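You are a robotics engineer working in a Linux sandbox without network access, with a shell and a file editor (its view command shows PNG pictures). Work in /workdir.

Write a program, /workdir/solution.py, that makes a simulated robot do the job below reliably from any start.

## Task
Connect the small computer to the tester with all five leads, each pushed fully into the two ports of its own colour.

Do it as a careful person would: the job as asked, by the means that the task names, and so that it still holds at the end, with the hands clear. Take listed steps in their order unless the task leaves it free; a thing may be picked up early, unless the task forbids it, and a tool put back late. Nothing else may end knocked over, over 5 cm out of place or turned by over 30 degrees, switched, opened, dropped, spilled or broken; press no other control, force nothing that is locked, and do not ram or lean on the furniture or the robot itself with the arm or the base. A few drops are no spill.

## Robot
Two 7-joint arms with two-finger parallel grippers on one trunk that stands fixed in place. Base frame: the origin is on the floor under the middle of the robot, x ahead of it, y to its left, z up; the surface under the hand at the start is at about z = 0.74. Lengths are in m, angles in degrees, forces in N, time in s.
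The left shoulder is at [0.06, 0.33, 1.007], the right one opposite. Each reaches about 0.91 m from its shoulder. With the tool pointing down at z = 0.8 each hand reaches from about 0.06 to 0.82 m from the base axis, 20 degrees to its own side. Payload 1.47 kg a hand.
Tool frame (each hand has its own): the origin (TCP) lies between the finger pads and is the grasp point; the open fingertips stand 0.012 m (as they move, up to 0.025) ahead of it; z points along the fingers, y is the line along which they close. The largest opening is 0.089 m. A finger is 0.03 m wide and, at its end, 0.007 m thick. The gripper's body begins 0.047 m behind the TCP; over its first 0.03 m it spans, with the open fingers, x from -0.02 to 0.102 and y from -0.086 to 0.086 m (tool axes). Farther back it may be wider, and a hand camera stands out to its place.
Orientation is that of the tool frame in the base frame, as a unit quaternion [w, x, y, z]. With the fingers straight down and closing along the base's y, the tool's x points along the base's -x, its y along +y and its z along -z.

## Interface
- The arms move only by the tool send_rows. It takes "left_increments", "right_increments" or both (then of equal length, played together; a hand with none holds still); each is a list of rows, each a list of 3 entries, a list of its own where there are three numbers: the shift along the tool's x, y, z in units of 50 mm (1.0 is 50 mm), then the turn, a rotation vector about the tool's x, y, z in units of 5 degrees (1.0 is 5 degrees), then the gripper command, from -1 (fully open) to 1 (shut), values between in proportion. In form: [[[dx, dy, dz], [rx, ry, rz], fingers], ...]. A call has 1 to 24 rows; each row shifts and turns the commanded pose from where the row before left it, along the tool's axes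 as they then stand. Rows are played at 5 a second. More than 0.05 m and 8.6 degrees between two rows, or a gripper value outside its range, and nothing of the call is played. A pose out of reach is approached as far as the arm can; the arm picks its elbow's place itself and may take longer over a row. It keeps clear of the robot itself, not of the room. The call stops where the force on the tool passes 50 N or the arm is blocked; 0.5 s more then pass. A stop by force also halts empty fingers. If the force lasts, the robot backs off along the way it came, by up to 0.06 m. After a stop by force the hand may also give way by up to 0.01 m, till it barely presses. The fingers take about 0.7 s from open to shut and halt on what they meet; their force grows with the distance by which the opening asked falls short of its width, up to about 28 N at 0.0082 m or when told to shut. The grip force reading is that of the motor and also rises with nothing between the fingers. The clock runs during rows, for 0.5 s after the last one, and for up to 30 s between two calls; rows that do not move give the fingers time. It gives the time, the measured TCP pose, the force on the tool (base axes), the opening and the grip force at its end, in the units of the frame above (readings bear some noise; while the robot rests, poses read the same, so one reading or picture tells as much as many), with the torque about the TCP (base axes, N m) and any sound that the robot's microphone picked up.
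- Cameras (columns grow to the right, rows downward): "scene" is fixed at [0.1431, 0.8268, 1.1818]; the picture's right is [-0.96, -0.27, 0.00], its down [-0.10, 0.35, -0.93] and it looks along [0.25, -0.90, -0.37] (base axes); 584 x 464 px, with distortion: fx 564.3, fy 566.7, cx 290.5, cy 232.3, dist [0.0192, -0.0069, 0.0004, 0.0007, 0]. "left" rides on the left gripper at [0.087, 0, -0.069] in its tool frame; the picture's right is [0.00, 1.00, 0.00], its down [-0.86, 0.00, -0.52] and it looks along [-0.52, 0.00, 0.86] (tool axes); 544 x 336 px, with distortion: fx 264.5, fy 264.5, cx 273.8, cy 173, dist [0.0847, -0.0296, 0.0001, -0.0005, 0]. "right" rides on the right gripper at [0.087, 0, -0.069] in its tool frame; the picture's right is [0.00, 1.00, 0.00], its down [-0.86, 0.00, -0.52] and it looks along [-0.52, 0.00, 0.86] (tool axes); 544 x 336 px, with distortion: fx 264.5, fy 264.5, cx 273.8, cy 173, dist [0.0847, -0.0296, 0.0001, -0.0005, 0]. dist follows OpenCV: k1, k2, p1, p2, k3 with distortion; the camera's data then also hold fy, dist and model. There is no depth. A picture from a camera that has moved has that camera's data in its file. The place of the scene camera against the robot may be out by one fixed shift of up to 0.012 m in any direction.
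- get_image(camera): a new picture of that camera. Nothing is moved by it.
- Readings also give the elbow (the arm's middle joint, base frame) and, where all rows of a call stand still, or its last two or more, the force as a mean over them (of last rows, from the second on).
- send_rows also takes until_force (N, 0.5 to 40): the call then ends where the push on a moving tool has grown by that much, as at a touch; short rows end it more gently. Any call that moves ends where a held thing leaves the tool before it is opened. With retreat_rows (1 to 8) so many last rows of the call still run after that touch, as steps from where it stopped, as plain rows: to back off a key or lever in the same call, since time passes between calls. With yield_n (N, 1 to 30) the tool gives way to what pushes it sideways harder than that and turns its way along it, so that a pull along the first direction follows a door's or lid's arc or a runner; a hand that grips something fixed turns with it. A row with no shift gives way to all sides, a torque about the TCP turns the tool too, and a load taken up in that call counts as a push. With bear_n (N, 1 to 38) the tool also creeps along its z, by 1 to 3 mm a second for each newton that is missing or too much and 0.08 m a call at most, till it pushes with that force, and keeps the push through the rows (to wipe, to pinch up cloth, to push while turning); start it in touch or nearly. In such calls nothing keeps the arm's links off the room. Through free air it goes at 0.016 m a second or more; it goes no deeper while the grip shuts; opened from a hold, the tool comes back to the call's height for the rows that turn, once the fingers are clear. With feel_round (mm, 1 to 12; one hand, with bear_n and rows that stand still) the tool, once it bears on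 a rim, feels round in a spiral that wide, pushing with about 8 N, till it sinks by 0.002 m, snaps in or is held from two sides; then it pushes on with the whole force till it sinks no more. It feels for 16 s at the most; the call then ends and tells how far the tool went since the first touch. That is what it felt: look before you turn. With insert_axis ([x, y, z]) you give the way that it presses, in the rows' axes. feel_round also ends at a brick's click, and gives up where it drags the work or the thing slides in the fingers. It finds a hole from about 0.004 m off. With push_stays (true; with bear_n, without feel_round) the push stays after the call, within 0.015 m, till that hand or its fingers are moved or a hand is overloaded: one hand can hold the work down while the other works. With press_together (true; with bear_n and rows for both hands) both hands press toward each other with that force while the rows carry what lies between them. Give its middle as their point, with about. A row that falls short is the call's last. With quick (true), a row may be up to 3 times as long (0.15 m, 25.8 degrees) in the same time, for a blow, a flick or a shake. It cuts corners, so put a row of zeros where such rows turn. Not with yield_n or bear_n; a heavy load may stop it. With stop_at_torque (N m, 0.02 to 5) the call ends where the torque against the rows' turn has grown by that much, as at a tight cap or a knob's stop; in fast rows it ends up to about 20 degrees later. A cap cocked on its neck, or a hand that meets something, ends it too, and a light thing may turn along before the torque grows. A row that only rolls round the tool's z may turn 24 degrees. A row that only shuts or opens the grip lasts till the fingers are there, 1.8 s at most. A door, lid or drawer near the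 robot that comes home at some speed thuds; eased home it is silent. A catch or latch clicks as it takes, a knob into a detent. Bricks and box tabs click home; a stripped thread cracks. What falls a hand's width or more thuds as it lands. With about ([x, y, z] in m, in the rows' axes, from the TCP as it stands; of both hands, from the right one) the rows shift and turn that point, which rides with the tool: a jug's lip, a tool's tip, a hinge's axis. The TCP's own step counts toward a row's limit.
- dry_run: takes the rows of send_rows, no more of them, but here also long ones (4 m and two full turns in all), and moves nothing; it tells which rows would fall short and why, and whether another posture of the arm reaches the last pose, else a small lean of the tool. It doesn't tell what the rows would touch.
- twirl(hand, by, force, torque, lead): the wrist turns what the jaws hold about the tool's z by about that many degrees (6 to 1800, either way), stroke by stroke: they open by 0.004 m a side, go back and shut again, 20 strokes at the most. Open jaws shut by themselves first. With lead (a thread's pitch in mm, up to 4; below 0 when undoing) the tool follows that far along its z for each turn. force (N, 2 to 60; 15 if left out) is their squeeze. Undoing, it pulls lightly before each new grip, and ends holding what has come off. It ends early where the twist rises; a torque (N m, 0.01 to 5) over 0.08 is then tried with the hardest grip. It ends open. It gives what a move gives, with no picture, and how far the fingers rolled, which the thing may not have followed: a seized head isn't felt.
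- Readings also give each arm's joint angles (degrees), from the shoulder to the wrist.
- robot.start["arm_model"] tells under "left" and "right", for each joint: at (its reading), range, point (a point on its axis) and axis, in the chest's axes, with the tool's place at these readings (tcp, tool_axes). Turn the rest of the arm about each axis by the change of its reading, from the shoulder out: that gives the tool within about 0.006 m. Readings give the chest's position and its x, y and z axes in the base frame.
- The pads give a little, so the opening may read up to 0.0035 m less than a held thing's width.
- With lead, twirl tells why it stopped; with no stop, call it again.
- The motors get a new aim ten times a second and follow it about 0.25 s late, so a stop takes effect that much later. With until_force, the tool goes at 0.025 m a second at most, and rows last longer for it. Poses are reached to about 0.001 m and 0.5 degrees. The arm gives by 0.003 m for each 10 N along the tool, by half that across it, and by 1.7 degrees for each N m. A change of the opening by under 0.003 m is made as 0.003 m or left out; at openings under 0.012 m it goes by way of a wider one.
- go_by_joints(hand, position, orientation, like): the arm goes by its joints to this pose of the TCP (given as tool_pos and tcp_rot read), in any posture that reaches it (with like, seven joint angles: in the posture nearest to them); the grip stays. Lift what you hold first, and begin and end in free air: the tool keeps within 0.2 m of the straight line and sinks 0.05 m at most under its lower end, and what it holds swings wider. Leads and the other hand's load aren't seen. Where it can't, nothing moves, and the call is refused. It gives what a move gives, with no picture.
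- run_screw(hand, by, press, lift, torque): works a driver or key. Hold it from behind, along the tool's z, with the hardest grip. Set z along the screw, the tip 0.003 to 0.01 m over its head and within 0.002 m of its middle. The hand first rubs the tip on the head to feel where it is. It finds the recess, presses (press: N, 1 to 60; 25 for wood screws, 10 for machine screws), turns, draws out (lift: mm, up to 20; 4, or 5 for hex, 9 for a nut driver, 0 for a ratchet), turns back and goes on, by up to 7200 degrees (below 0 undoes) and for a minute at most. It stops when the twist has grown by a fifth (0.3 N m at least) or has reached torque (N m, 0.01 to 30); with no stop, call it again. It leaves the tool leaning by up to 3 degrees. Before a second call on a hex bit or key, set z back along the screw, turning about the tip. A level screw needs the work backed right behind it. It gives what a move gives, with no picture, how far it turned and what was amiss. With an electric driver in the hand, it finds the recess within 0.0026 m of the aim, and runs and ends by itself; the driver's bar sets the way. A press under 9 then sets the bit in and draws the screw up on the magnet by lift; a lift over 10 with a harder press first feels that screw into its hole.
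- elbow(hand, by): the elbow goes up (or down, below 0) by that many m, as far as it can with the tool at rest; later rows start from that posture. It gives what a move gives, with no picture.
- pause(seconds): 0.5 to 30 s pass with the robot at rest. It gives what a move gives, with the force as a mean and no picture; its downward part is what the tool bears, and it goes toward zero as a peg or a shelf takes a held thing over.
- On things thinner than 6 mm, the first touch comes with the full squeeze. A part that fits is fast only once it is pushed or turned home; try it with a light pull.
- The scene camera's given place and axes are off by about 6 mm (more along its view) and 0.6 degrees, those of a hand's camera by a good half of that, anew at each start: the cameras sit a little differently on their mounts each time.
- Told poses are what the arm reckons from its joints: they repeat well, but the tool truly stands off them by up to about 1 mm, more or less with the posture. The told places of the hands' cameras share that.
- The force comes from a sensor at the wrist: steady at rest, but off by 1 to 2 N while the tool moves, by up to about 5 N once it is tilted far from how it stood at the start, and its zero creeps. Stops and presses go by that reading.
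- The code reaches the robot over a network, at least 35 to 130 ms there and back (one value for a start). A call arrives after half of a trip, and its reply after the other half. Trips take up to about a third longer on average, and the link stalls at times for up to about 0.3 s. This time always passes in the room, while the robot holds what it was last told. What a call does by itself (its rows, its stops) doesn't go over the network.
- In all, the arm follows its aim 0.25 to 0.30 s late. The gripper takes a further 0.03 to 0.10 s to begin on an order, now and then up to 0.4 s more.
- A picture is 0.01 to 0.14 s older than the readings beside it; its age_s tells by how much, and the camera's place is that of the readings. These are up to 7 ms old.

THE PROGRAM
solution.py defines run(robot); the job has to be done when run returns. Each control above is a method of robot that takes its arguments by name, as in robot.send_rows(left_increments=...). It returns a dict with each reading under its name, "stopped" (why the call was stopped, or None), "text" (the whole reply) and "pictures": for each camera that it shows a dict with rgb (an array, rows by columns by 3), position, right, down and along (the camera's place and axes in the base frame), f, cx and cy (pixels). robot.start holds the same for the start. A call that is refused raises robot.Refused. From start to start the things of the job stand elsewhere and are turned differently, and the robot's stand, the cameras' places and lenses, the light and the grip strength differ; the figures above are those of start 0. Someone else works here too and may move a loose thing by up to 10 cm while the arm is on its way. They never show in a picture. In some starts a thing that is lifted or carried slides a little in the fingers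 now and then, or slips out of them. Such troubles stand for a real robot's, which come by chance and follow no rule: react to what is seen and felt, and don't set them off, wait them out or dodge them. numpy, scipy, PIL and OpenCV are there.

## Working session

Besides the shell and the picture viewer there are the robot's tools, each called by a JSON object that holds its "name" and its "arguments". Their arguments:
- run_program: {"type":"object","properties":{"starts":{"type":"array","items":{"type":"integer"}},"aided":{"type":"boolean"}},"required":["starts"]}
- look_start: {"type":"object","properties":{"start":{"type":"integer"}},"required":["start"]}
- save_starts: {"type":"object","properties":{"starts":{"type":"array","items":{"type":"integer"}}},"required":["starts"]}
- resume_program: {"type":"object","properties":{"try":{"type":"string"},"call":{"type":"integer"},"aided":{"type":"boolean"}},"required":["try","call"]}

Start 0 reads:
time_s: 0.0
left_tool_pos: [0.4172, 0.2011, 1.0903]
left_tcp_rot: [0.0, -0.001, 1.0, 0.001]
left_force: [0.0, 0.0, 0.0]
left_torque: [0.0, 0.0, 0.0]
left_width: 0.0888
left_grasp_force: 0.0
left_joint angles: [37.7, -19.7, -14.5, 115.8, -4.9, 83.4, -155.4]
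left_elbow: [0.028, 0.3708, 1.3]
right_tool_pos: [0.4262, -0.1802, 1.0306]
right_tcp_rot: [0.0, -0.001, 1.0, 0.0]
right_force: [0.0, 0.0, 0.0]
right_torque: [0.0, 0.0, 0.0]
right_width: 0.0888
right_grasp_force: 0.0
right_joint angles: [81.8, -27.0, -49.3, 122.2, -20.6, 77.0, -139.5]
right_elbow: [0.085, -0.437, 1.284]
chest position: [-0.0001, 0.0, 1.0071]
chest axes: [[1.0, 0.0004, 0.0], [-0.0004, 1.0, 0.0], [0.0, 0.0, 1.0]]
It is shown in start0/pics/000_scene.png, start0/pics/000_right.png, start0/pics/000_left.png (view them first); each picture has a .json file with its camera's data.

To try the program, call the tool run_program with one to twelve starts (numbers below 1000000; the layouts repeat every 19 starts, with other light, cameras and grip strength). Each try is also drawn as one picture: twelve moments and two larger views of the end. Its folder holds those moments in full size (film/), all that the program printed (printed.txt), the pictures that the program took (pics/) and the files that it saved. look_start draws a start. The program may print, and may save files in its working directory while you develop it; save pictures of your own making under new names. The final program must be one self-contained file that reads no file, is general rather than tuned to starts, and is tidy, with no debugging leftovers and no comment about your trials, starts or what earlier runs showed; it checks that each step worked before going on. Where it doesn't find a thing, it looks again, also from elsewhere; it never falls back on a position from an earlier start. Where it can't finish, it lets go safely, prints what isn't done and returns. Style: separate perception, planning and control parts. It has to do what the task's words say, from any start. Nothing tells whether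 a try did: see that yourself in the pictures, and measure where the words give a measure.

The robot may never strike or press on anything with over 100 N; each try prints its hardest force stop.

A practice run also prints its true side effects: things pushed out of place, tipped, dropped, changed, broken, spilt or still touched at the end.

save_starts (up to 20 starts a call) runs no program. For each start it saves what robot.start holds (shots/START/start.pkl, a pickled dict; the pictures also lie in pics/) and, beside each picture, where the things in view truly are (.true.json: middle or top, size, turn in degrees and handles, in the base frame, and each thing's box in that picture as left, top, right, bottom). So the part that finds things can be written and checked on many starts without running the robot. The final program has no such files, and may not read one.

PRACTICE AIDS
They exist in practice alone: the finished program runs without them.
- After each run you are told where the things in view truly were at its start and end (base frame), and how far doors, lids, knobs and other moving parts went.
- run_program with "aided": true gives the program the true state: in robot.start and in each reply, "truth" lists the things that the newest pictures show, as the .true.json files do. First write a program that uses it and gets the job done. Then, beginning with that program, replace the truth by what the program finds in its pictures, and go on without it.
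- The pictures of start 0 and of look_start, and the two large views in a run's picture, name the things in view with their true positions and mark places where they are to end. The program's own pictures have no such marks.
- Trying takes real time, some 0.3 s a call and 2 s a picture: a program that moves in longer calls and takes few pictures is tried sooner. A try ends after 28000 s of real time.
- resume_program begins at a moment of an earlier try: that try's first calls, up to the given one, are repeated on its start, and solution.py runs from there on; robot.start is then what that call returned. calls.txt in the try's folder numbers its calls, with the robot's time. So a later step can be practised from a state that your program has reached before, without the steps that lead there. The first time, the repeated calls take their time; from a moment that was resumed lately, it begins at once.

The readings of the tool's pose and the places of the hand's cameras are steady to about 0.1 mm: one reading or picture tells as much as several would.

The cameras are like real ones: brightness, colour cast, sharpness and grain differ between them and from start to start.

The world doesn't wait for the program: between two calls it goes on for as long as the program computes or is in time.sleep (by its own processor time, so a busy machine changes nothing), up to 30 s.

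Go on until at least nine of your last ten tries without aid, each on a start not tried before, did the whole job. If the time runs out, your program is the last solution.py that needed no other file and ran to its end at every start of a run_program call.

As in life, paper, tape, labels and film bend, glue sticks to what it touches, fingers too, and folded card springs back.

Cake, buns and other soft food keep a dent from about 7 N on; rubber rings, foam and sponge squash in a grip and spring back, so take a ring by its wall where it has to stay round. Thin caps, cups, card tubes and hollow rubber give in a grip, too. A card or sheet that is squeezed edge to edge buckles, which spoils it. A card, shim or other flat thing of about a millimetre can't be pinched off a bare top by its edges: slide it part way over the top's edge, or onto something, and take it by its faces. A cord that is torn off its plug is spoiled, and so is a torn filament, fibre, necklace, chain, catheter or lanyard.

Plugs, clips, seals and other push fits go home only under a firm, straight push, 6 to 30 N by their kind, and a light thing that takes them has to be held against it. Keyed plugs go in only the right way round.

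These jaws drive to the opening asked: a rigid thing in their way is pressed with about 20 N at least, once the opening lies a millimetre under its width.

```bash
cd /workdir; ls -laR . | head -50; cat start0/pics/*.json; nproc; free -g; python3 -c "import numpy, scipy, cv2, sys; print(numpy.__version__, scipy.__version__, cv2.__version__, sys.version)"; pip list 2>/dev/null
```

```text
.:
total 16
drwxr-xr-x  4 agent agent 4096 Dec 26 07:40 .
drwxr-xr-x 22 root  root  4096 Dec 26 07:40 ..
drwxr-xr-x  2 agent agent 4096 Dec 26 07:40 pics
drwxr-xr-x  3 agent agent 4096 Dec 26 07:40 start0

./pics:
total 8
drwxr-xr-x 2 agent agent 4096 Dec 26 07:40 .
drwxr-xr-x 4 agent agent 4096 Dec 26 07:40 ..

./start0:
total 12
drwxr-xr-x 3 agent agent 4096 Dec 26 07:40 .
drwxr-xr-x 4 agent agent 4096 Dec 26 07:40 ..
drwxr-xr-x 2 agent agent 4096 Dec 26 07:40 pics

./start0/pics:
total 840
drwxr-xr-x 2 agent agent   4096 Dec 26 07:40 .
drwxr-xr-x 3 agent agent   4096 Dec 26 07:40 ..
-rw-r--r-- 1 agent agent    270 Jan  1  1970 000_left.json
-rw-r--r-- 1 agent agent 232482 Jan  1  1970 000_left.png
-rw-r--r-- 1 agent agent    277 Jan  1  1970 000_right.json
-rw-r--r-- 1 agent agent 252264 Jan  1  1970 000_right.png
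-rw-r--r-- 1 agent agent    276 Jan  1  1970 000_scene.json
-rw-r--r-- 1 agent agent 350084 Jan  1  1970 000_scene.png
{"position": [0.3308, 0.2006, 1.1589], "right": [-0.001, 1.0, -0.0005], "down": [0.856, 0.0012, 0.517], "along": [0.517, 0.0001, -0.856], "f": 264.5, "cx": 273.8, "cy": 173.0, "fy": 264.5, "dist": [0.0847, -0.0296, 0.0001, -0.0005, 0], "model": "radial", "age_s": 0.044}{"position": [0.3395, -0.1793, 1.0996], "right": [-0.0014, 1.0, -0.0009], "down": [0.8557, 0.0017, 0.5175], "along": [0.5175, -0.0001, -0.8557], "f": 264.5, "cx": 273.8, "cy": 173.0, "fy": 264.5, "dist": [0.0847, -0.0296, 0.0001, -0.0005, 0], "model": "radial", "age_s": 0.032}{"position": [0.1431, 0.8268, 1.1818], "right": [-0.9627, -0.2707, 0.0], "down": [-0.0994, 0.3533, -0.9302], "along": [0.2518, -0.8955, -0.367], "f": 564.3, "cx": 290.5, "cy": 232.3, "fy": 566.7, "dist": [0.0192, -0.0069, 0.0004, 0.0007, 0], "model": "radial", "age_s": 0.033}2
               total        used        free      shared  buff/cache   available
Mem:               3           0           3           0           0           3
Swap:              0           0           0
2.3.5 1.16.1 4.12.0 3.13.15 (main, Aug  5 2026, 12:25:43) [GCC 15.3.0]
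```

View /workdir/start0/pics/000_scene.png

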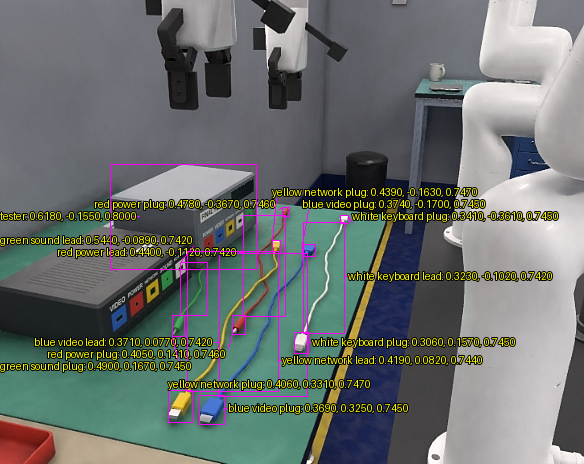

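View /workdir/start0/pics/000_right.png

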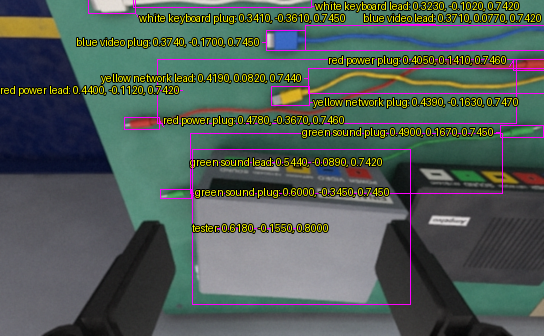

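View /workdir/start0/pics/000_left.png

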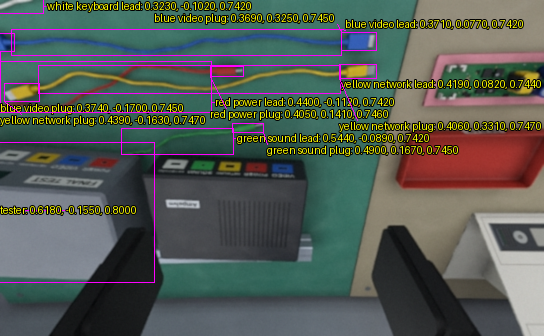

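{"name": "save_starts", "arguments": {"starts": [0,1,2,3,4,5,6,7,8,9,10,11,12,13,14,15,16,17,18]}}

```text
shots/0: start.pkl, pics/000_scene.true.json, pics/000_right.true.json, pics/000_left.true.json
shots/1: start.pkl, pics/000_scene.true.json, pics/000_right.true.json, pics/000_left.true.json
shots/2: start.pkl, pics/000_scene.true.json, pics/000_right.true.json, pics/000_left.true.json
shots/3: start.pkl, pics/000_scene.true.json, pics/000_right.true.json, pics/000_left.true.json
shots/4: start.pkl, pics/000_scene.true.json, pics/000_right.true.json, pics/000_left.true.json
shots/5: start.pkl, pics/000_scene.true.json, pics/000_right.true.json, pics/000_left.true.json
shots/6: start.pkl, pics/000_scene.true.json, pics/000_right.true.json, pics/000_left.true.json
shots/7: start.pkl, pics/000_scene.true.json, pics/000_right.true.json, pics/000_left.true.json
shots/8: start.pkl, pics/000_scene.true.json, pics/000_right.true.json, pics/000_left.true.json
shots/9: start.pkl, pics/000_scene.true.json, pics/000_right.true.json, pics/000_left.true.json
shots/10: start.pkl, pics/000_scene.true.json, pics/000_right.true.json, pics/000_left.true.json
shots/11: start.pkl, pics/000_scene.true.json, pics/000_right.true.json, pics/000_left.true.json
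shots/12: start.pkl, pics/000_scene.true.json, pics/000_right.true.json, pics/000_left.true.json
shots/13: start.pkl, pics/000_scene.true.json, pics/000_right.true.json, pics/000_left.true.json
shots/14: start.pkl, pics/000_scene.true.json, pics/000_right.true.json, pics/000_left.true.json
shots/15: start.pkl, pics/000_scene.true.json, pics/000_right.true.json, pics/000_left.true.json
shots/16: start.pkl, pics/000_scene.true.json, pics/000_right.true.json, pics/000_left.true.json
shots/17: start.pkl, pics/000_scene.true.json, pics/000_right.true.json, pics/000_left.true.json
shots/18: start.pkl, pics/000_scene.true.json, pics/000_right.true.json, pics/000_left.true.json
```

```bash
cd /workdir; ls shots/0/pics; python3 -c "
import pickle, json, numpy as np
s=pickle.load(open('shots/0/start.pkl','rb'))
for k,v in s.items():
    if k=='pictures':
        for c,p in v.items(): print(c,{a:(b if a!='rgb' else b.shape) for a,b in p.items()})
    else: print(k,':',v)
"; cat shots/0/pics/000_scene.true.json; echo; cat shots/0/pics/000_left.true.json
```

```text
000_left.json
000_left.png
000_left.true.json
000_right.json
000_right.png
000_right.true.json
000_scene.json
000_scene.png
000_scene.true.json
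stopped : None
text : time_s: 0.0
left_tool_pos: [0.4172, 0.2011, 1.0903]
left_tcp_rot: [0.0, -0.001, 1.0, 0.001]
left_force: [0.0, 0.0, 0.0]
left_torque: [0.0, 0.0, 0.0]
left_width: 0.0888
left_grasp_force: 0.0
left_joint angles: [37.7, -19.7, -14.5, 115.8, -4.9, 83.4, -155.4]
left_elbow: [0.028, 0.3708, 1.3]
right_tool_pos: [0.4262, -0.1802, 1.0306]
right_tcp_rot: [0.0, -0.001, 1.0, 0.0]
right_force: [0.0, 0.0, 0.0]
right_torque: [0.0, 0.0, 0.0]
right_width: 0.0888
right_grasp_force: 0.0
right_joint angles: [81.8, -27.0, -49.3, 122.2, -20.6, 77.0, -139.5]
right_elbow: [0.085, -0.437, 1.284]
chest position: [-0.0001, 0.0, 1.0071]
chest axes: [[1.0, 0.0004, 0.0], [-0.0004, 1.0, 0.0], [0.0, 0.0, 1.0]]
time_s : 0.0
left_tool_pos : [0.4172, 0.2011, 1.0903]
left_tcp_rot : [0.0, -0.001, 1.0, 0.001]
left_force : [0.0, 0.0, 0.0]
left_torque : [0.0, 0.0, 0.0]
left_width : 0.0888
left_grasp_force : 0.0
left_joint angles : [37.7, -19.7, -14.5, 115.8, -4.9, 83.4, -155.4]
left_elbow : [0.028, 0.3708, 1.3]
right_tool_pos : [0.4262, -0.1802, 1.0306]
right_tcp_rot : [0.0, -0.001, 1.0, 0.0]
right_force : [0.0, 0.0, 0.0]
right_torque : [0.0, 0.0, 0.0]
right_width : 0.0888
right_grasp_force : 0.0
right_joint angles : [81.8, -27.0, -49.3, 122.2, -20.6, 77.0, -139.5]
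right_elbow : [0.085, -0.437, 1.284]
chest position : [-0.0001, 0.0, 1.0071]
chest axes : [[1.0, 0.0004, 0.0], [-0.0004, 1.0, 0.0], [0.0, 0.0, 1.0]]
scene {'position': array([0.1431, 0.8268, 1.1818]), 'right': array([-0.9627, -0.2707,  0.    ]), 'down': array([-0.0994,  0.3533, -0.9302]), 'along': array([ 0.2518, -0.8955, -0.367 ]), 'f': 564.3, 'cx': 290.5, 'cy': 232.3, 'fy': 566.7, 'dist': array([ 0.0192, -0.0069,  0.0004,  0.0007,  0.    ]), 'model': 'radial', 'age_s': 0.033, 'rgb': (464, 584, 3)}
right {'position': array([ 0.3395, -0.1793,  1.0996]), 'right': array([-1.4e-03,  1.0e+00, -9.0e-04]), 'down': array([0.8557, 0.0017, 0.5175]), 'along': array([ 5.175e-01, -1.000e-04, -8.557e-01]), 'f': 264.5, 'cx': 273.8, 'cy': 173.0, 'fy': 264.5, 'dist': array([ 0.0847, -0.0296,  0.0001, -0.0005,  0.    ]), 'model': 'radial', 'age_s': 0.032, 'rgb': (336, 544, 3)}
left {'position': array([0.3308, 0.2006, 1.1589]), 'right': array([-1.e-03,  1.e+00, -5.e-04]), 'down': array([0.856 , 0.0012, 0.517 ]), 'along': array([ 5.17e-01,  1.00e-04, -8.56e-01]), 'f': 264.5, 'cx': 273.8, 'cy': 173.0, 'fy': 264.5, 'dist': array([ 0.0847, -0.0296,  0.0001, -0.0005,  0.    ]), 'model': 'radial', 'age_s': 0.044, 'rgb': (336, 544, 3)}
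arm_model : {'left': {'at': [37.66, -19.66, -14.48, 115.77, -4.9, 83.36, -155.39], 'range': [[-175.0, 175.0], [-116.0, 118.0], [-175.0, 175.0], [-3.0, 181.0], [-175.0, 175.0], [-95.0, 178.0], [-175.0, 175.0]], 'point': [[0.06, 0.33, 0.0], [0.06, 0.33, 0.0], [-0.018, 0.3902, 0.2759], [0.0279, 0.3714, 0.293], [0.3481, 0.2322, 0.33], [0.3481, 0.2322, 0.33], [0.4172, 0.2007, 0.2329]], 'axis': [[0.0, 0.0, -1.0], [0.611, 0.7916, 0.0], [0.2664, -0.2056, -0.9417], [0.4053, 0.9103, -0.0841], [-0.9034, 0.4129, 0.116], [0.4158, 0.9095, 0.0008], [0.0001, -0.0009, 1.0]], 'slides': [False, False, False, False, False, False, False], 'tcp': [0.4172, 0.2008, 0.0831], 'tool_axes': [[-1.0, -0.0006, 0.0001], [-0.0006, 1.0, 0.0009], [-0.0001, 0.0009, -1.0]]}, 'right': {'at': [81.76, -26.95, -49.29, 122.17, -20.61, 77.01, -139.48], 'range': [[-175.0, 175.0], [-116.0, 118.0], [-175.0, 175.0], [-3.0, 181.0], [-175.0, 175.0], [-95.0, 178.0], [-175.0, 175.0]], 'point': [[0.06, -0.33, 0.0], [0.06, -0.33, 0.0], [0.041, -0.4614, 0.2612], [0.0847, -0.4369, 0.2767], [0.3684, -0.23, 0.2705], [0.3684, -0.23, 0.2705], [0.4261, -0.1805, 0.1735]], 'axis': [[0.0, 0.0, 1.0], [-0.9897, 0.1433, 0.0], [-0.065, -0.4486, 0.8914], [-0.5486, 0.7622, 0.3436], [0.7402, 0.6339, -0.2244], [-0.6504, 0.7596, 0.0006], [0.0, 0.0007, -1.0]], 'slides': [False, False, False, False, False, False, False], 'tcp': [0.4261, -0.1804, 0.0237], 'tool_axes': [[-1.0, -0.0008, 0.0], [-0.0008, 1.0, 0.0007], [0.0, 0.0007, -1.0]]}}
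{"time_s": 0.0, "things": [{"name": "white keyboard lead", "centre": [0.323, -0.102, 0.742], "corners": [[0.307, 0.133, 0.745], [0.339, -0.336, 0.745], [0.339, -0.336, 0.745], [0.307, 0.133, 0.745]], "top_z": 0.745, "box": [303, 222, 344, 333]}, {"name": "white keyboard plug", "centre": [0.306, 0.157, 0.745], "size": [0.016, 0.009, 0.037], "yaw": 4.0, "tilt": 90, "foot_top_z": [0.74, 0.749], "box": [294, 332, 308, 353]}, {"name": "white keyboard plug", "centre": [0.341, -0.361, 0.745], "size": [0.016, 0.009, 0.037], "yaw": -176.0, "tilt": 90, "foot_top_z": [0.74, 0.749], "box": [340, 215, 348, 223]}, {"name": "blue video lead", "centre": [0.371, 0.077, 0.742], "corners": [[0.37, 0.3, 0.745], [0.374, -0.146, 0.745], [0.374, -0.146, 0.745], [0.37, 0.3, 0.745]], "top_z": 0.745, "box": [219, 253, 307, 396]}, {"name": "blue video plug", "centre": [0.369, 0.325, 0.745], "size": [0.02, 0.01, 0.037], "yaw": 1.0, "tilt": 90, "foot_top_z": [0.74, 0.75], "box": [199, 395, 224, 424]}, {"name": "blue video plug", "centre": [0.374, -0.17, 0.745], "size": [0.02, 0.01, 0.037], "yaw": -180.0, "tilt": 90, "foot_top_z": [0.74, 0.75], "box": [302, 244, 315, 256]}, {"name": "red power lead", "centre": [0.44, -0.112, 0.742], "corners": [[0.406, 0.116, 0.746], [0.475, -0.342, 0.746], [0.475, -0.342, 0.746], [0.406, 0.116, 0.746]], "top_z": 0.746, "box": [243, 215, 285, 316]}, {"name": "red power plug", "centre": [0.405, 0.141, 0.746], "size": [0.012, 0.012, 0.038], "yaw": 1.0, "tilt": 90, "foot_top_z": [0.74, 0.752], "box": [232, 315, 245, 334]}, {"name": "red power plug", "centre": [0.478, -0.367, 0.746], "size": [0.012, 0.012, 0.038], "yaw": -173.0, "tilt": 90, "foot_top_z": [0.74, 0.752], "box": [282, 207, 289, 216]}, {"name": "yellow network lead", "centre": [0.419, 0.082, 0.744], "corners":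 [[0.408, 0.304, 0.747], [0.433, -0.137, 0.747], [0.433, -0.137, 0.747], [0.408, 0.304, 0.747]], "top_z": 0.747, "box": [187, 251, 278, 391]}, {"name": "yellow network plug", "centre": [0.406, 0.331, 0.747], "size": [0.014, 0.013, 0.041], "yaw": 4.0, "tilt": 90, "foot_top_z": [0.74, 0.753], "box": [168, 390, 192, 422]}, {"name": "yellow network plug", "centre": [0.439, -0.163, 0.747], "size": [0.014, 0.013, 0.041], "yaw": -166.0, "tilt": 90, "foot_top_z": [0.74, 0.753], "box": [272, 240, 280, 253]}, {"name": "green sound lead", "centre": [0.544, -0.089, 0.742], "corners": [[0.496, 0.141, 0.745], [0.594, -0.319, 0.745], [0.594, -0.319, 0.745], [0.496, 0.141, 0.745]], "top_z": 0.745, "box": [180, 262, 207, 315]}, {"name": "green sound plug", "centre": [0.49, 0.167, 0.745], "size": [0.01, 0.01, 0.042], "yaw": 12.0, "tilt": 90, "foot_top_z": [0.74, 0.75], "box": [172, 315, 184, 336]}, {"name": "green sound plug", "centre": [0.6, -0.345, 0.745], "size": [0.01, 0.01, 0.042], "yaw": -168.0, "tilt": 90, "foot_top_z": [0.74, 0.75]}, {"name": "tester", "centre": [0.618, -0.155, 0.8], "size": [0.25, 0.18, 0.12], "yaw": -96.0, "tilt": 0, "foot_top_z": [0.74, 0.861], "box": [110, 164, 256, 269]}]}
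{"time_s": 0.0, "things": [{"name": "white keyboard lead", "centre": [0.323, -0.102, 0.742], "corners": [[0.307, 0.133, 0.745], [0.339, -0.336, 0.745], [0.339, -0.336, 0.745], [0.307, 0.133, 0.745]], "top_z": 0.745, "box": [-18, -6, 43, 13]}, {"name": "white keyboard plug", "centre": [0.306, 0.157, 0.745], "size": [0.016, 0.009, 0.037], "yaw": 4.0, "tilt": 90, "foot_top_z": [0.74, 0.749]}, {"name": "white keyboard plug", "centre": [0.341, -0.361, 0.745], "size": [0.016, 0.009, 0.037], "yaw": -176.0, "tilt": 90, "foot_top_z": [0.74, 0.749]}, {"name": "blue video lead", "centre": [0.371, 0.077, 0.742], "corners": [[0.37, 0.3, 0.745], [0.374, -0.146, 0.745], [0.374, -0.146, 0.745], [0.37, 0.3, 0.745]], "top_z": 0.745, "box": [11, 29, 341, 55]}, {"name": "blue video plug", "centre": [0.369, 0.325, 0.745], "size": [0.02, 0.01, 0.037], "yaw": 1.0, "tilt": 90, "foot_top_z": [0.74, 0.75], "box": [341, 32, 376, 50]}, {"name": "blue video plug", "centre": [0.374, -0.17, 0.745], "size": [0.02, 0.01, 0.037], "yaw": -180.0, "tilt": 90, "foot_top_z": [0.74, 0.75], "box": [-18, 33, 14, 51]}, {"name": "red power lead", "centre": [0.44, -0.112, 0.742], "corners": [[0.406, 0.116, 0.746], [0.475, -0.342, 0.746], [0.475, -0.342, 0.746], [0.406, 0.116, 0.746]], "top_z": 0.746, "box": [-18, 61, 211, 112]}, {"name": "red power plug", "centre": [0.405, 0.141, 0.746], "size": [0.012, 0.012, 0.038], "yaw": 1.0, "tilt": 90, "foot_top_z": [0.74, 0.752], "box": [210, 66, 243, 76]}, {"name": "red power plug", "centre": [0.478, -0.367, 0.746], "size": [0.012, 0.012, 0.038], "yaw": -173.0, "tilt": 90, "foot_top_z": [0.74, 0.752]}, {"name": "yellow network lead", "centre": [0.419, 0.082, 0.744], "corners": [[0.408, 0.304, 0.747], [0.433, -0.137, 0.747], [0.433, -0.137, 0.747], [0.408, 0.304, 0.747]], "top_z":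 0.747, "box": [38, 65, 340, 93]}, {"name": "yellow network plug", "centre": [0.406, 0.331, 0.747], "size": [0.014, 0.013, 0.041], "yaw": 4.0, "tilt": 90, "foot_top_z": [0.74, 0.753], "box": [339, 64, 376, 78]}, {"name": "yellow network plug", "centre": [0.439, -0.163, 0.747], "size": [0.014, 0.013, 0.041], "yaw": -166.0, "tilt": 90, "foot_top_z": [0.74, 0.753], "box": [4, 83, 39, 101]}, {"name": "green sound lead", "centre": [0.544, -0.089, 0.742], "corners": [[0.496, 0.141, 0.745], [0.594, -0.319, 0.745], [0.594, -0.319, 0.745], [0.496, 0.141, 0.745]], "top_z": 0.745, "box": [121, 128, 233, 154]}, {"name": "green sound plug", "centre": [0.49, 0.167, 0.745], "size": [0.01, 0.01, 0.042], "yaw": 12.0, "tilt": 90, "foot_top_z": [0.74, 0.75], "box": [232, 123, 263, 132]}, {"name": "green sound plug", "centre": [0.6, -0.345, 0.745], "size": [0.01, 0.01, 0.042], "yaw": -168.0, "tilt": 90, "foot_top_z": [0.74, 0.75]}, {"name": "tester", "centre": [0.618, -0.155, 0.8], "size": [0.25, 0.18, 0.12], "yaw": -96.0, "tilt": 0, "foot_top_z": [0.74, 0.861], "box": [-18, 142, 154, 282]}]}
```

```bash
cd /workdir; mkdir -p dev/out; cat > dev/sheet.py <<'E'
import pickle, numpy as np, cv2, sys
def load(i): return pickle.load(open(f'/workdir/shots/{i}/start.pkl','rb'))
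for g in range(0,19,4):
    rows=[]
    for i in range(g,min(g+4,19)):
        s=load(i)
        sc=s['pictures']['scene']['rgb']; sc=cv2.resize(sc,(int(584*336/464),336),interpolation=cv2.INTER_AREA) if sc.shape[0]!=336 else sc
        ims=[sc]+[cv2.resize(s['pictures'][c]['rgb'],(544,336)) for c in ('right','left')]
        r=np.hstack(ims).copy(); cv2.putText(r,str(i),(5,25),0,0.9,(255,255,0),2)
        rows.append(r)
    cv2.imwrite(f'/workdir/dev/out/sheet{g}.png',np.vstack(rows)[...,::-1])
for i in range(19):
    s=load(i)
    print(i,s['left_tool_pos'],s['right_tool_pos'],s['chest position'],[(c,p['rgb'].shape,p['f'],list(p['position'])) for c,p in s['pictures'].items() if c=='scene'],[(p['rgb'].shape,p['f']) for c,p in s['pictures'].items() if c!='scene'])
E
python3 dev/sheet.py | sed 's/np.float64//g'
```

```text
0 [0.4172, 0.2011, 1.0903] [0.4262, -0.1802, 1.0306] [-0.0001, 0.0, 1.0071] [('scene', (464, 584, 3), 564.3, [(0.1431), (0.8268), (1.1818)])] [((336, 544, 3), 264.5), ((336, 544, 3), 264.5)]
1 [0.3829, 0.0833, 1.1052] [0.3973, -0.2374, 1.091] [0.0001, -0.0001, 1.007] [('scene', (464, 584, 3), 611.3, [(0.1902), (-0.9105), (1.083)])] [((336, 544, 3), 264.5), ((336, 544, 3), 264.5)]
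2 [0.3669, 0.136, 1.1158] [0.4197, -0.194, 1.0363] [0.0001, 0.0001, 1.0068] [('scene', (464, 584, 3), 541.5, [(0.1995), (0.7551), (1.0663)])] [((336, 544, 3), 264.5), ((336, 544, 3), 264.5)]
3 [0.4489, 0.1153, 1.0428] [0.4216, -0.1912, 1.0204] [-0.0, -0.0001, 1.007] [('scene', (464, 584, 3), 539.7, [(0.1354), (-0.8591), (1.2747)])] [((336, 544, 3), 264.5), ((336, 544, 3), 264.5)]
4 [0.3666, 0.1383, 1.0773] [0.4509, -0.2951, 1.0223] [0.0, 0.0002, 1.007] [('scene', (464, 584, 3), 611.3, [(0.0867), (-0.7464), (1.3852)])] [((336, 544, 3), 264.5), ((336, 544, 3), 264.5)]
5 [0.4273, 0.1781, 1.0162] [0.5565, -0.3524, 1.0297] [-0.0, -0.0, 1.007] [('scene', (464, 584, 3), 506.2, [(0.2487), (-0.865), (1.137)])] [((336, 544, 3), 264.5), ((336, 544, 3), 264.5)]
6 [0.382, 0.0881, 1.1136] [0.4188, -0.1966, 1.0617] [0.0, -0.0001, 1.0069] [('scene', (464, 584, 3), 611.3, [(0.0799), (0.0706), (1.7814)])] [((336, 544, 3), 264.5), ((336, 544, 3), 264.5)]
7 [0.4398, 0.1409, 1.0358] [0.4158, -0.203, 1.0591] [0.0, 0.0001, 1.007] [('scene', (464, 584, 3), 544.2, [(0.1798), (-0.8587), (1.1087)])] [((336, 544, 3), 264.5), ((336, 544, 3), 264.5)]
8 [0.4542, 0.0892, 1.0153] [0.4026, -0.2284, 1.0574] [0.0001, 0.0002, 1.007] [('scene', (464, 584, 3), 610.4, [(0.079), (-0.7948), (1.2732)])] [((336, 544, 3), 264.5), ((336, 544, 3), 264.5)]
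9 [0.4608, 0.0423, 0.9905] [0.3828, -0.326, 1.0921] [0.0, 0.0, 1.007] [('scene', (464, 584, 3), 548.2, [(0.0149), (-0.7772), (1.2675)])] [((336, 544, 3), 264.5), ((336, 544, 3), 264.5)]
10 [0.4397, 0.1442, 1.0294] [0.4466, -0.2146, 1.0832] [-0.0001, -0.0001, 1.007] [('scene', (464, 584, 3), 594.0, [(0.1169), (-0.809), (1.1277)])] [((336, 544, 3), 264.5), ((336, 544, 3), 264.5)]
11 [0.4556, 0.0841, 1.0362] [0.4104, -0.214, 1.0214] [-0.0, 0.0001, 1.0068] [('scene', (464, 584, 3), 611.3, [(-0.2388), (-0.4198), (1.4621)])] [((336, 544, 3), 264.5), ((336, 544, 3), 264.5)]
12 [0.3898, 0.0395, 1.0713] [0.401, -0.2855, 1.0883] [0.0002, 0.0, 1.0071] [('scene', (464, 584, 3), 611.3, [(-0.0031), (-0.9109), (1.0963)])] [((336, 544, 3), 264.5), ((336, 544, 3), 264.5)]
13 [0.4674, 0.2222, 1.027] [0.3655, -0.1398, 1.106] [0.0, 0.0, 1.0071] [('scene', (464, 584, 3), 611.3, [(0.0892), (-0.8311), (1.1772)])] [((336, 544, 3), 264.5), ((336, 544, 3), 264.5)]
14 [0.3838, 0.078, 1.0778] [0.3954, -0.2413, 1.0889] [0.0001, 0.0, 1.007] [('scene', (464, 584, 3), 596.9, [(0.1075), (-0.8237), (1.219)])] [((336, 544, 3), 264.5), ((336, 544, 3), 264.5)]
15 [0.4236, 0.1864, 1.0368] [0.4279, -0.1762, 1.0209] [0.0001, -0.0001, 1.0069] [('scene', (464, 584, 3), 607.8, [(-0.04), (-0.7218), (1.1045)])] [((336, 544, 3), 264.5), ((336, 544, 3), 264.5)]
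16 [0.4381, 0.1482, 1.0226] [0.4199, -0.1949, 1.0264] [0.0001, 0.0001, 1.0071] [('scene', (464, 584, 3), 525.8, [(0.1434), (-0.8458), (1.2177)])] [((336, 544, 3), 264.5), ((336, 544, 3), 264.5)]
17 [0.5078, 0.082, 1.0831] [0.4278, -0.3191, 1.0228] [-0.0, -0.0, 1.0071] [('scene', (464, 584, 3), 567.2, [(-0.0877), (-0.7406), (1.1519)])] [((336, 544, 3), 264.5), ((336, 544, 3), 264.5)]
18 [0.3883, 0.0557, 1.08] [0.4511, -0.378, 1.0272] [0.0, 0.0, 1.0069] [('scene', (464, 584, 3), 591.3, [(0.1465), (-0.9022), (1.1825)])] [((336, 544, 3), 264.5), ((336, 544, 3), 264.5)]
```

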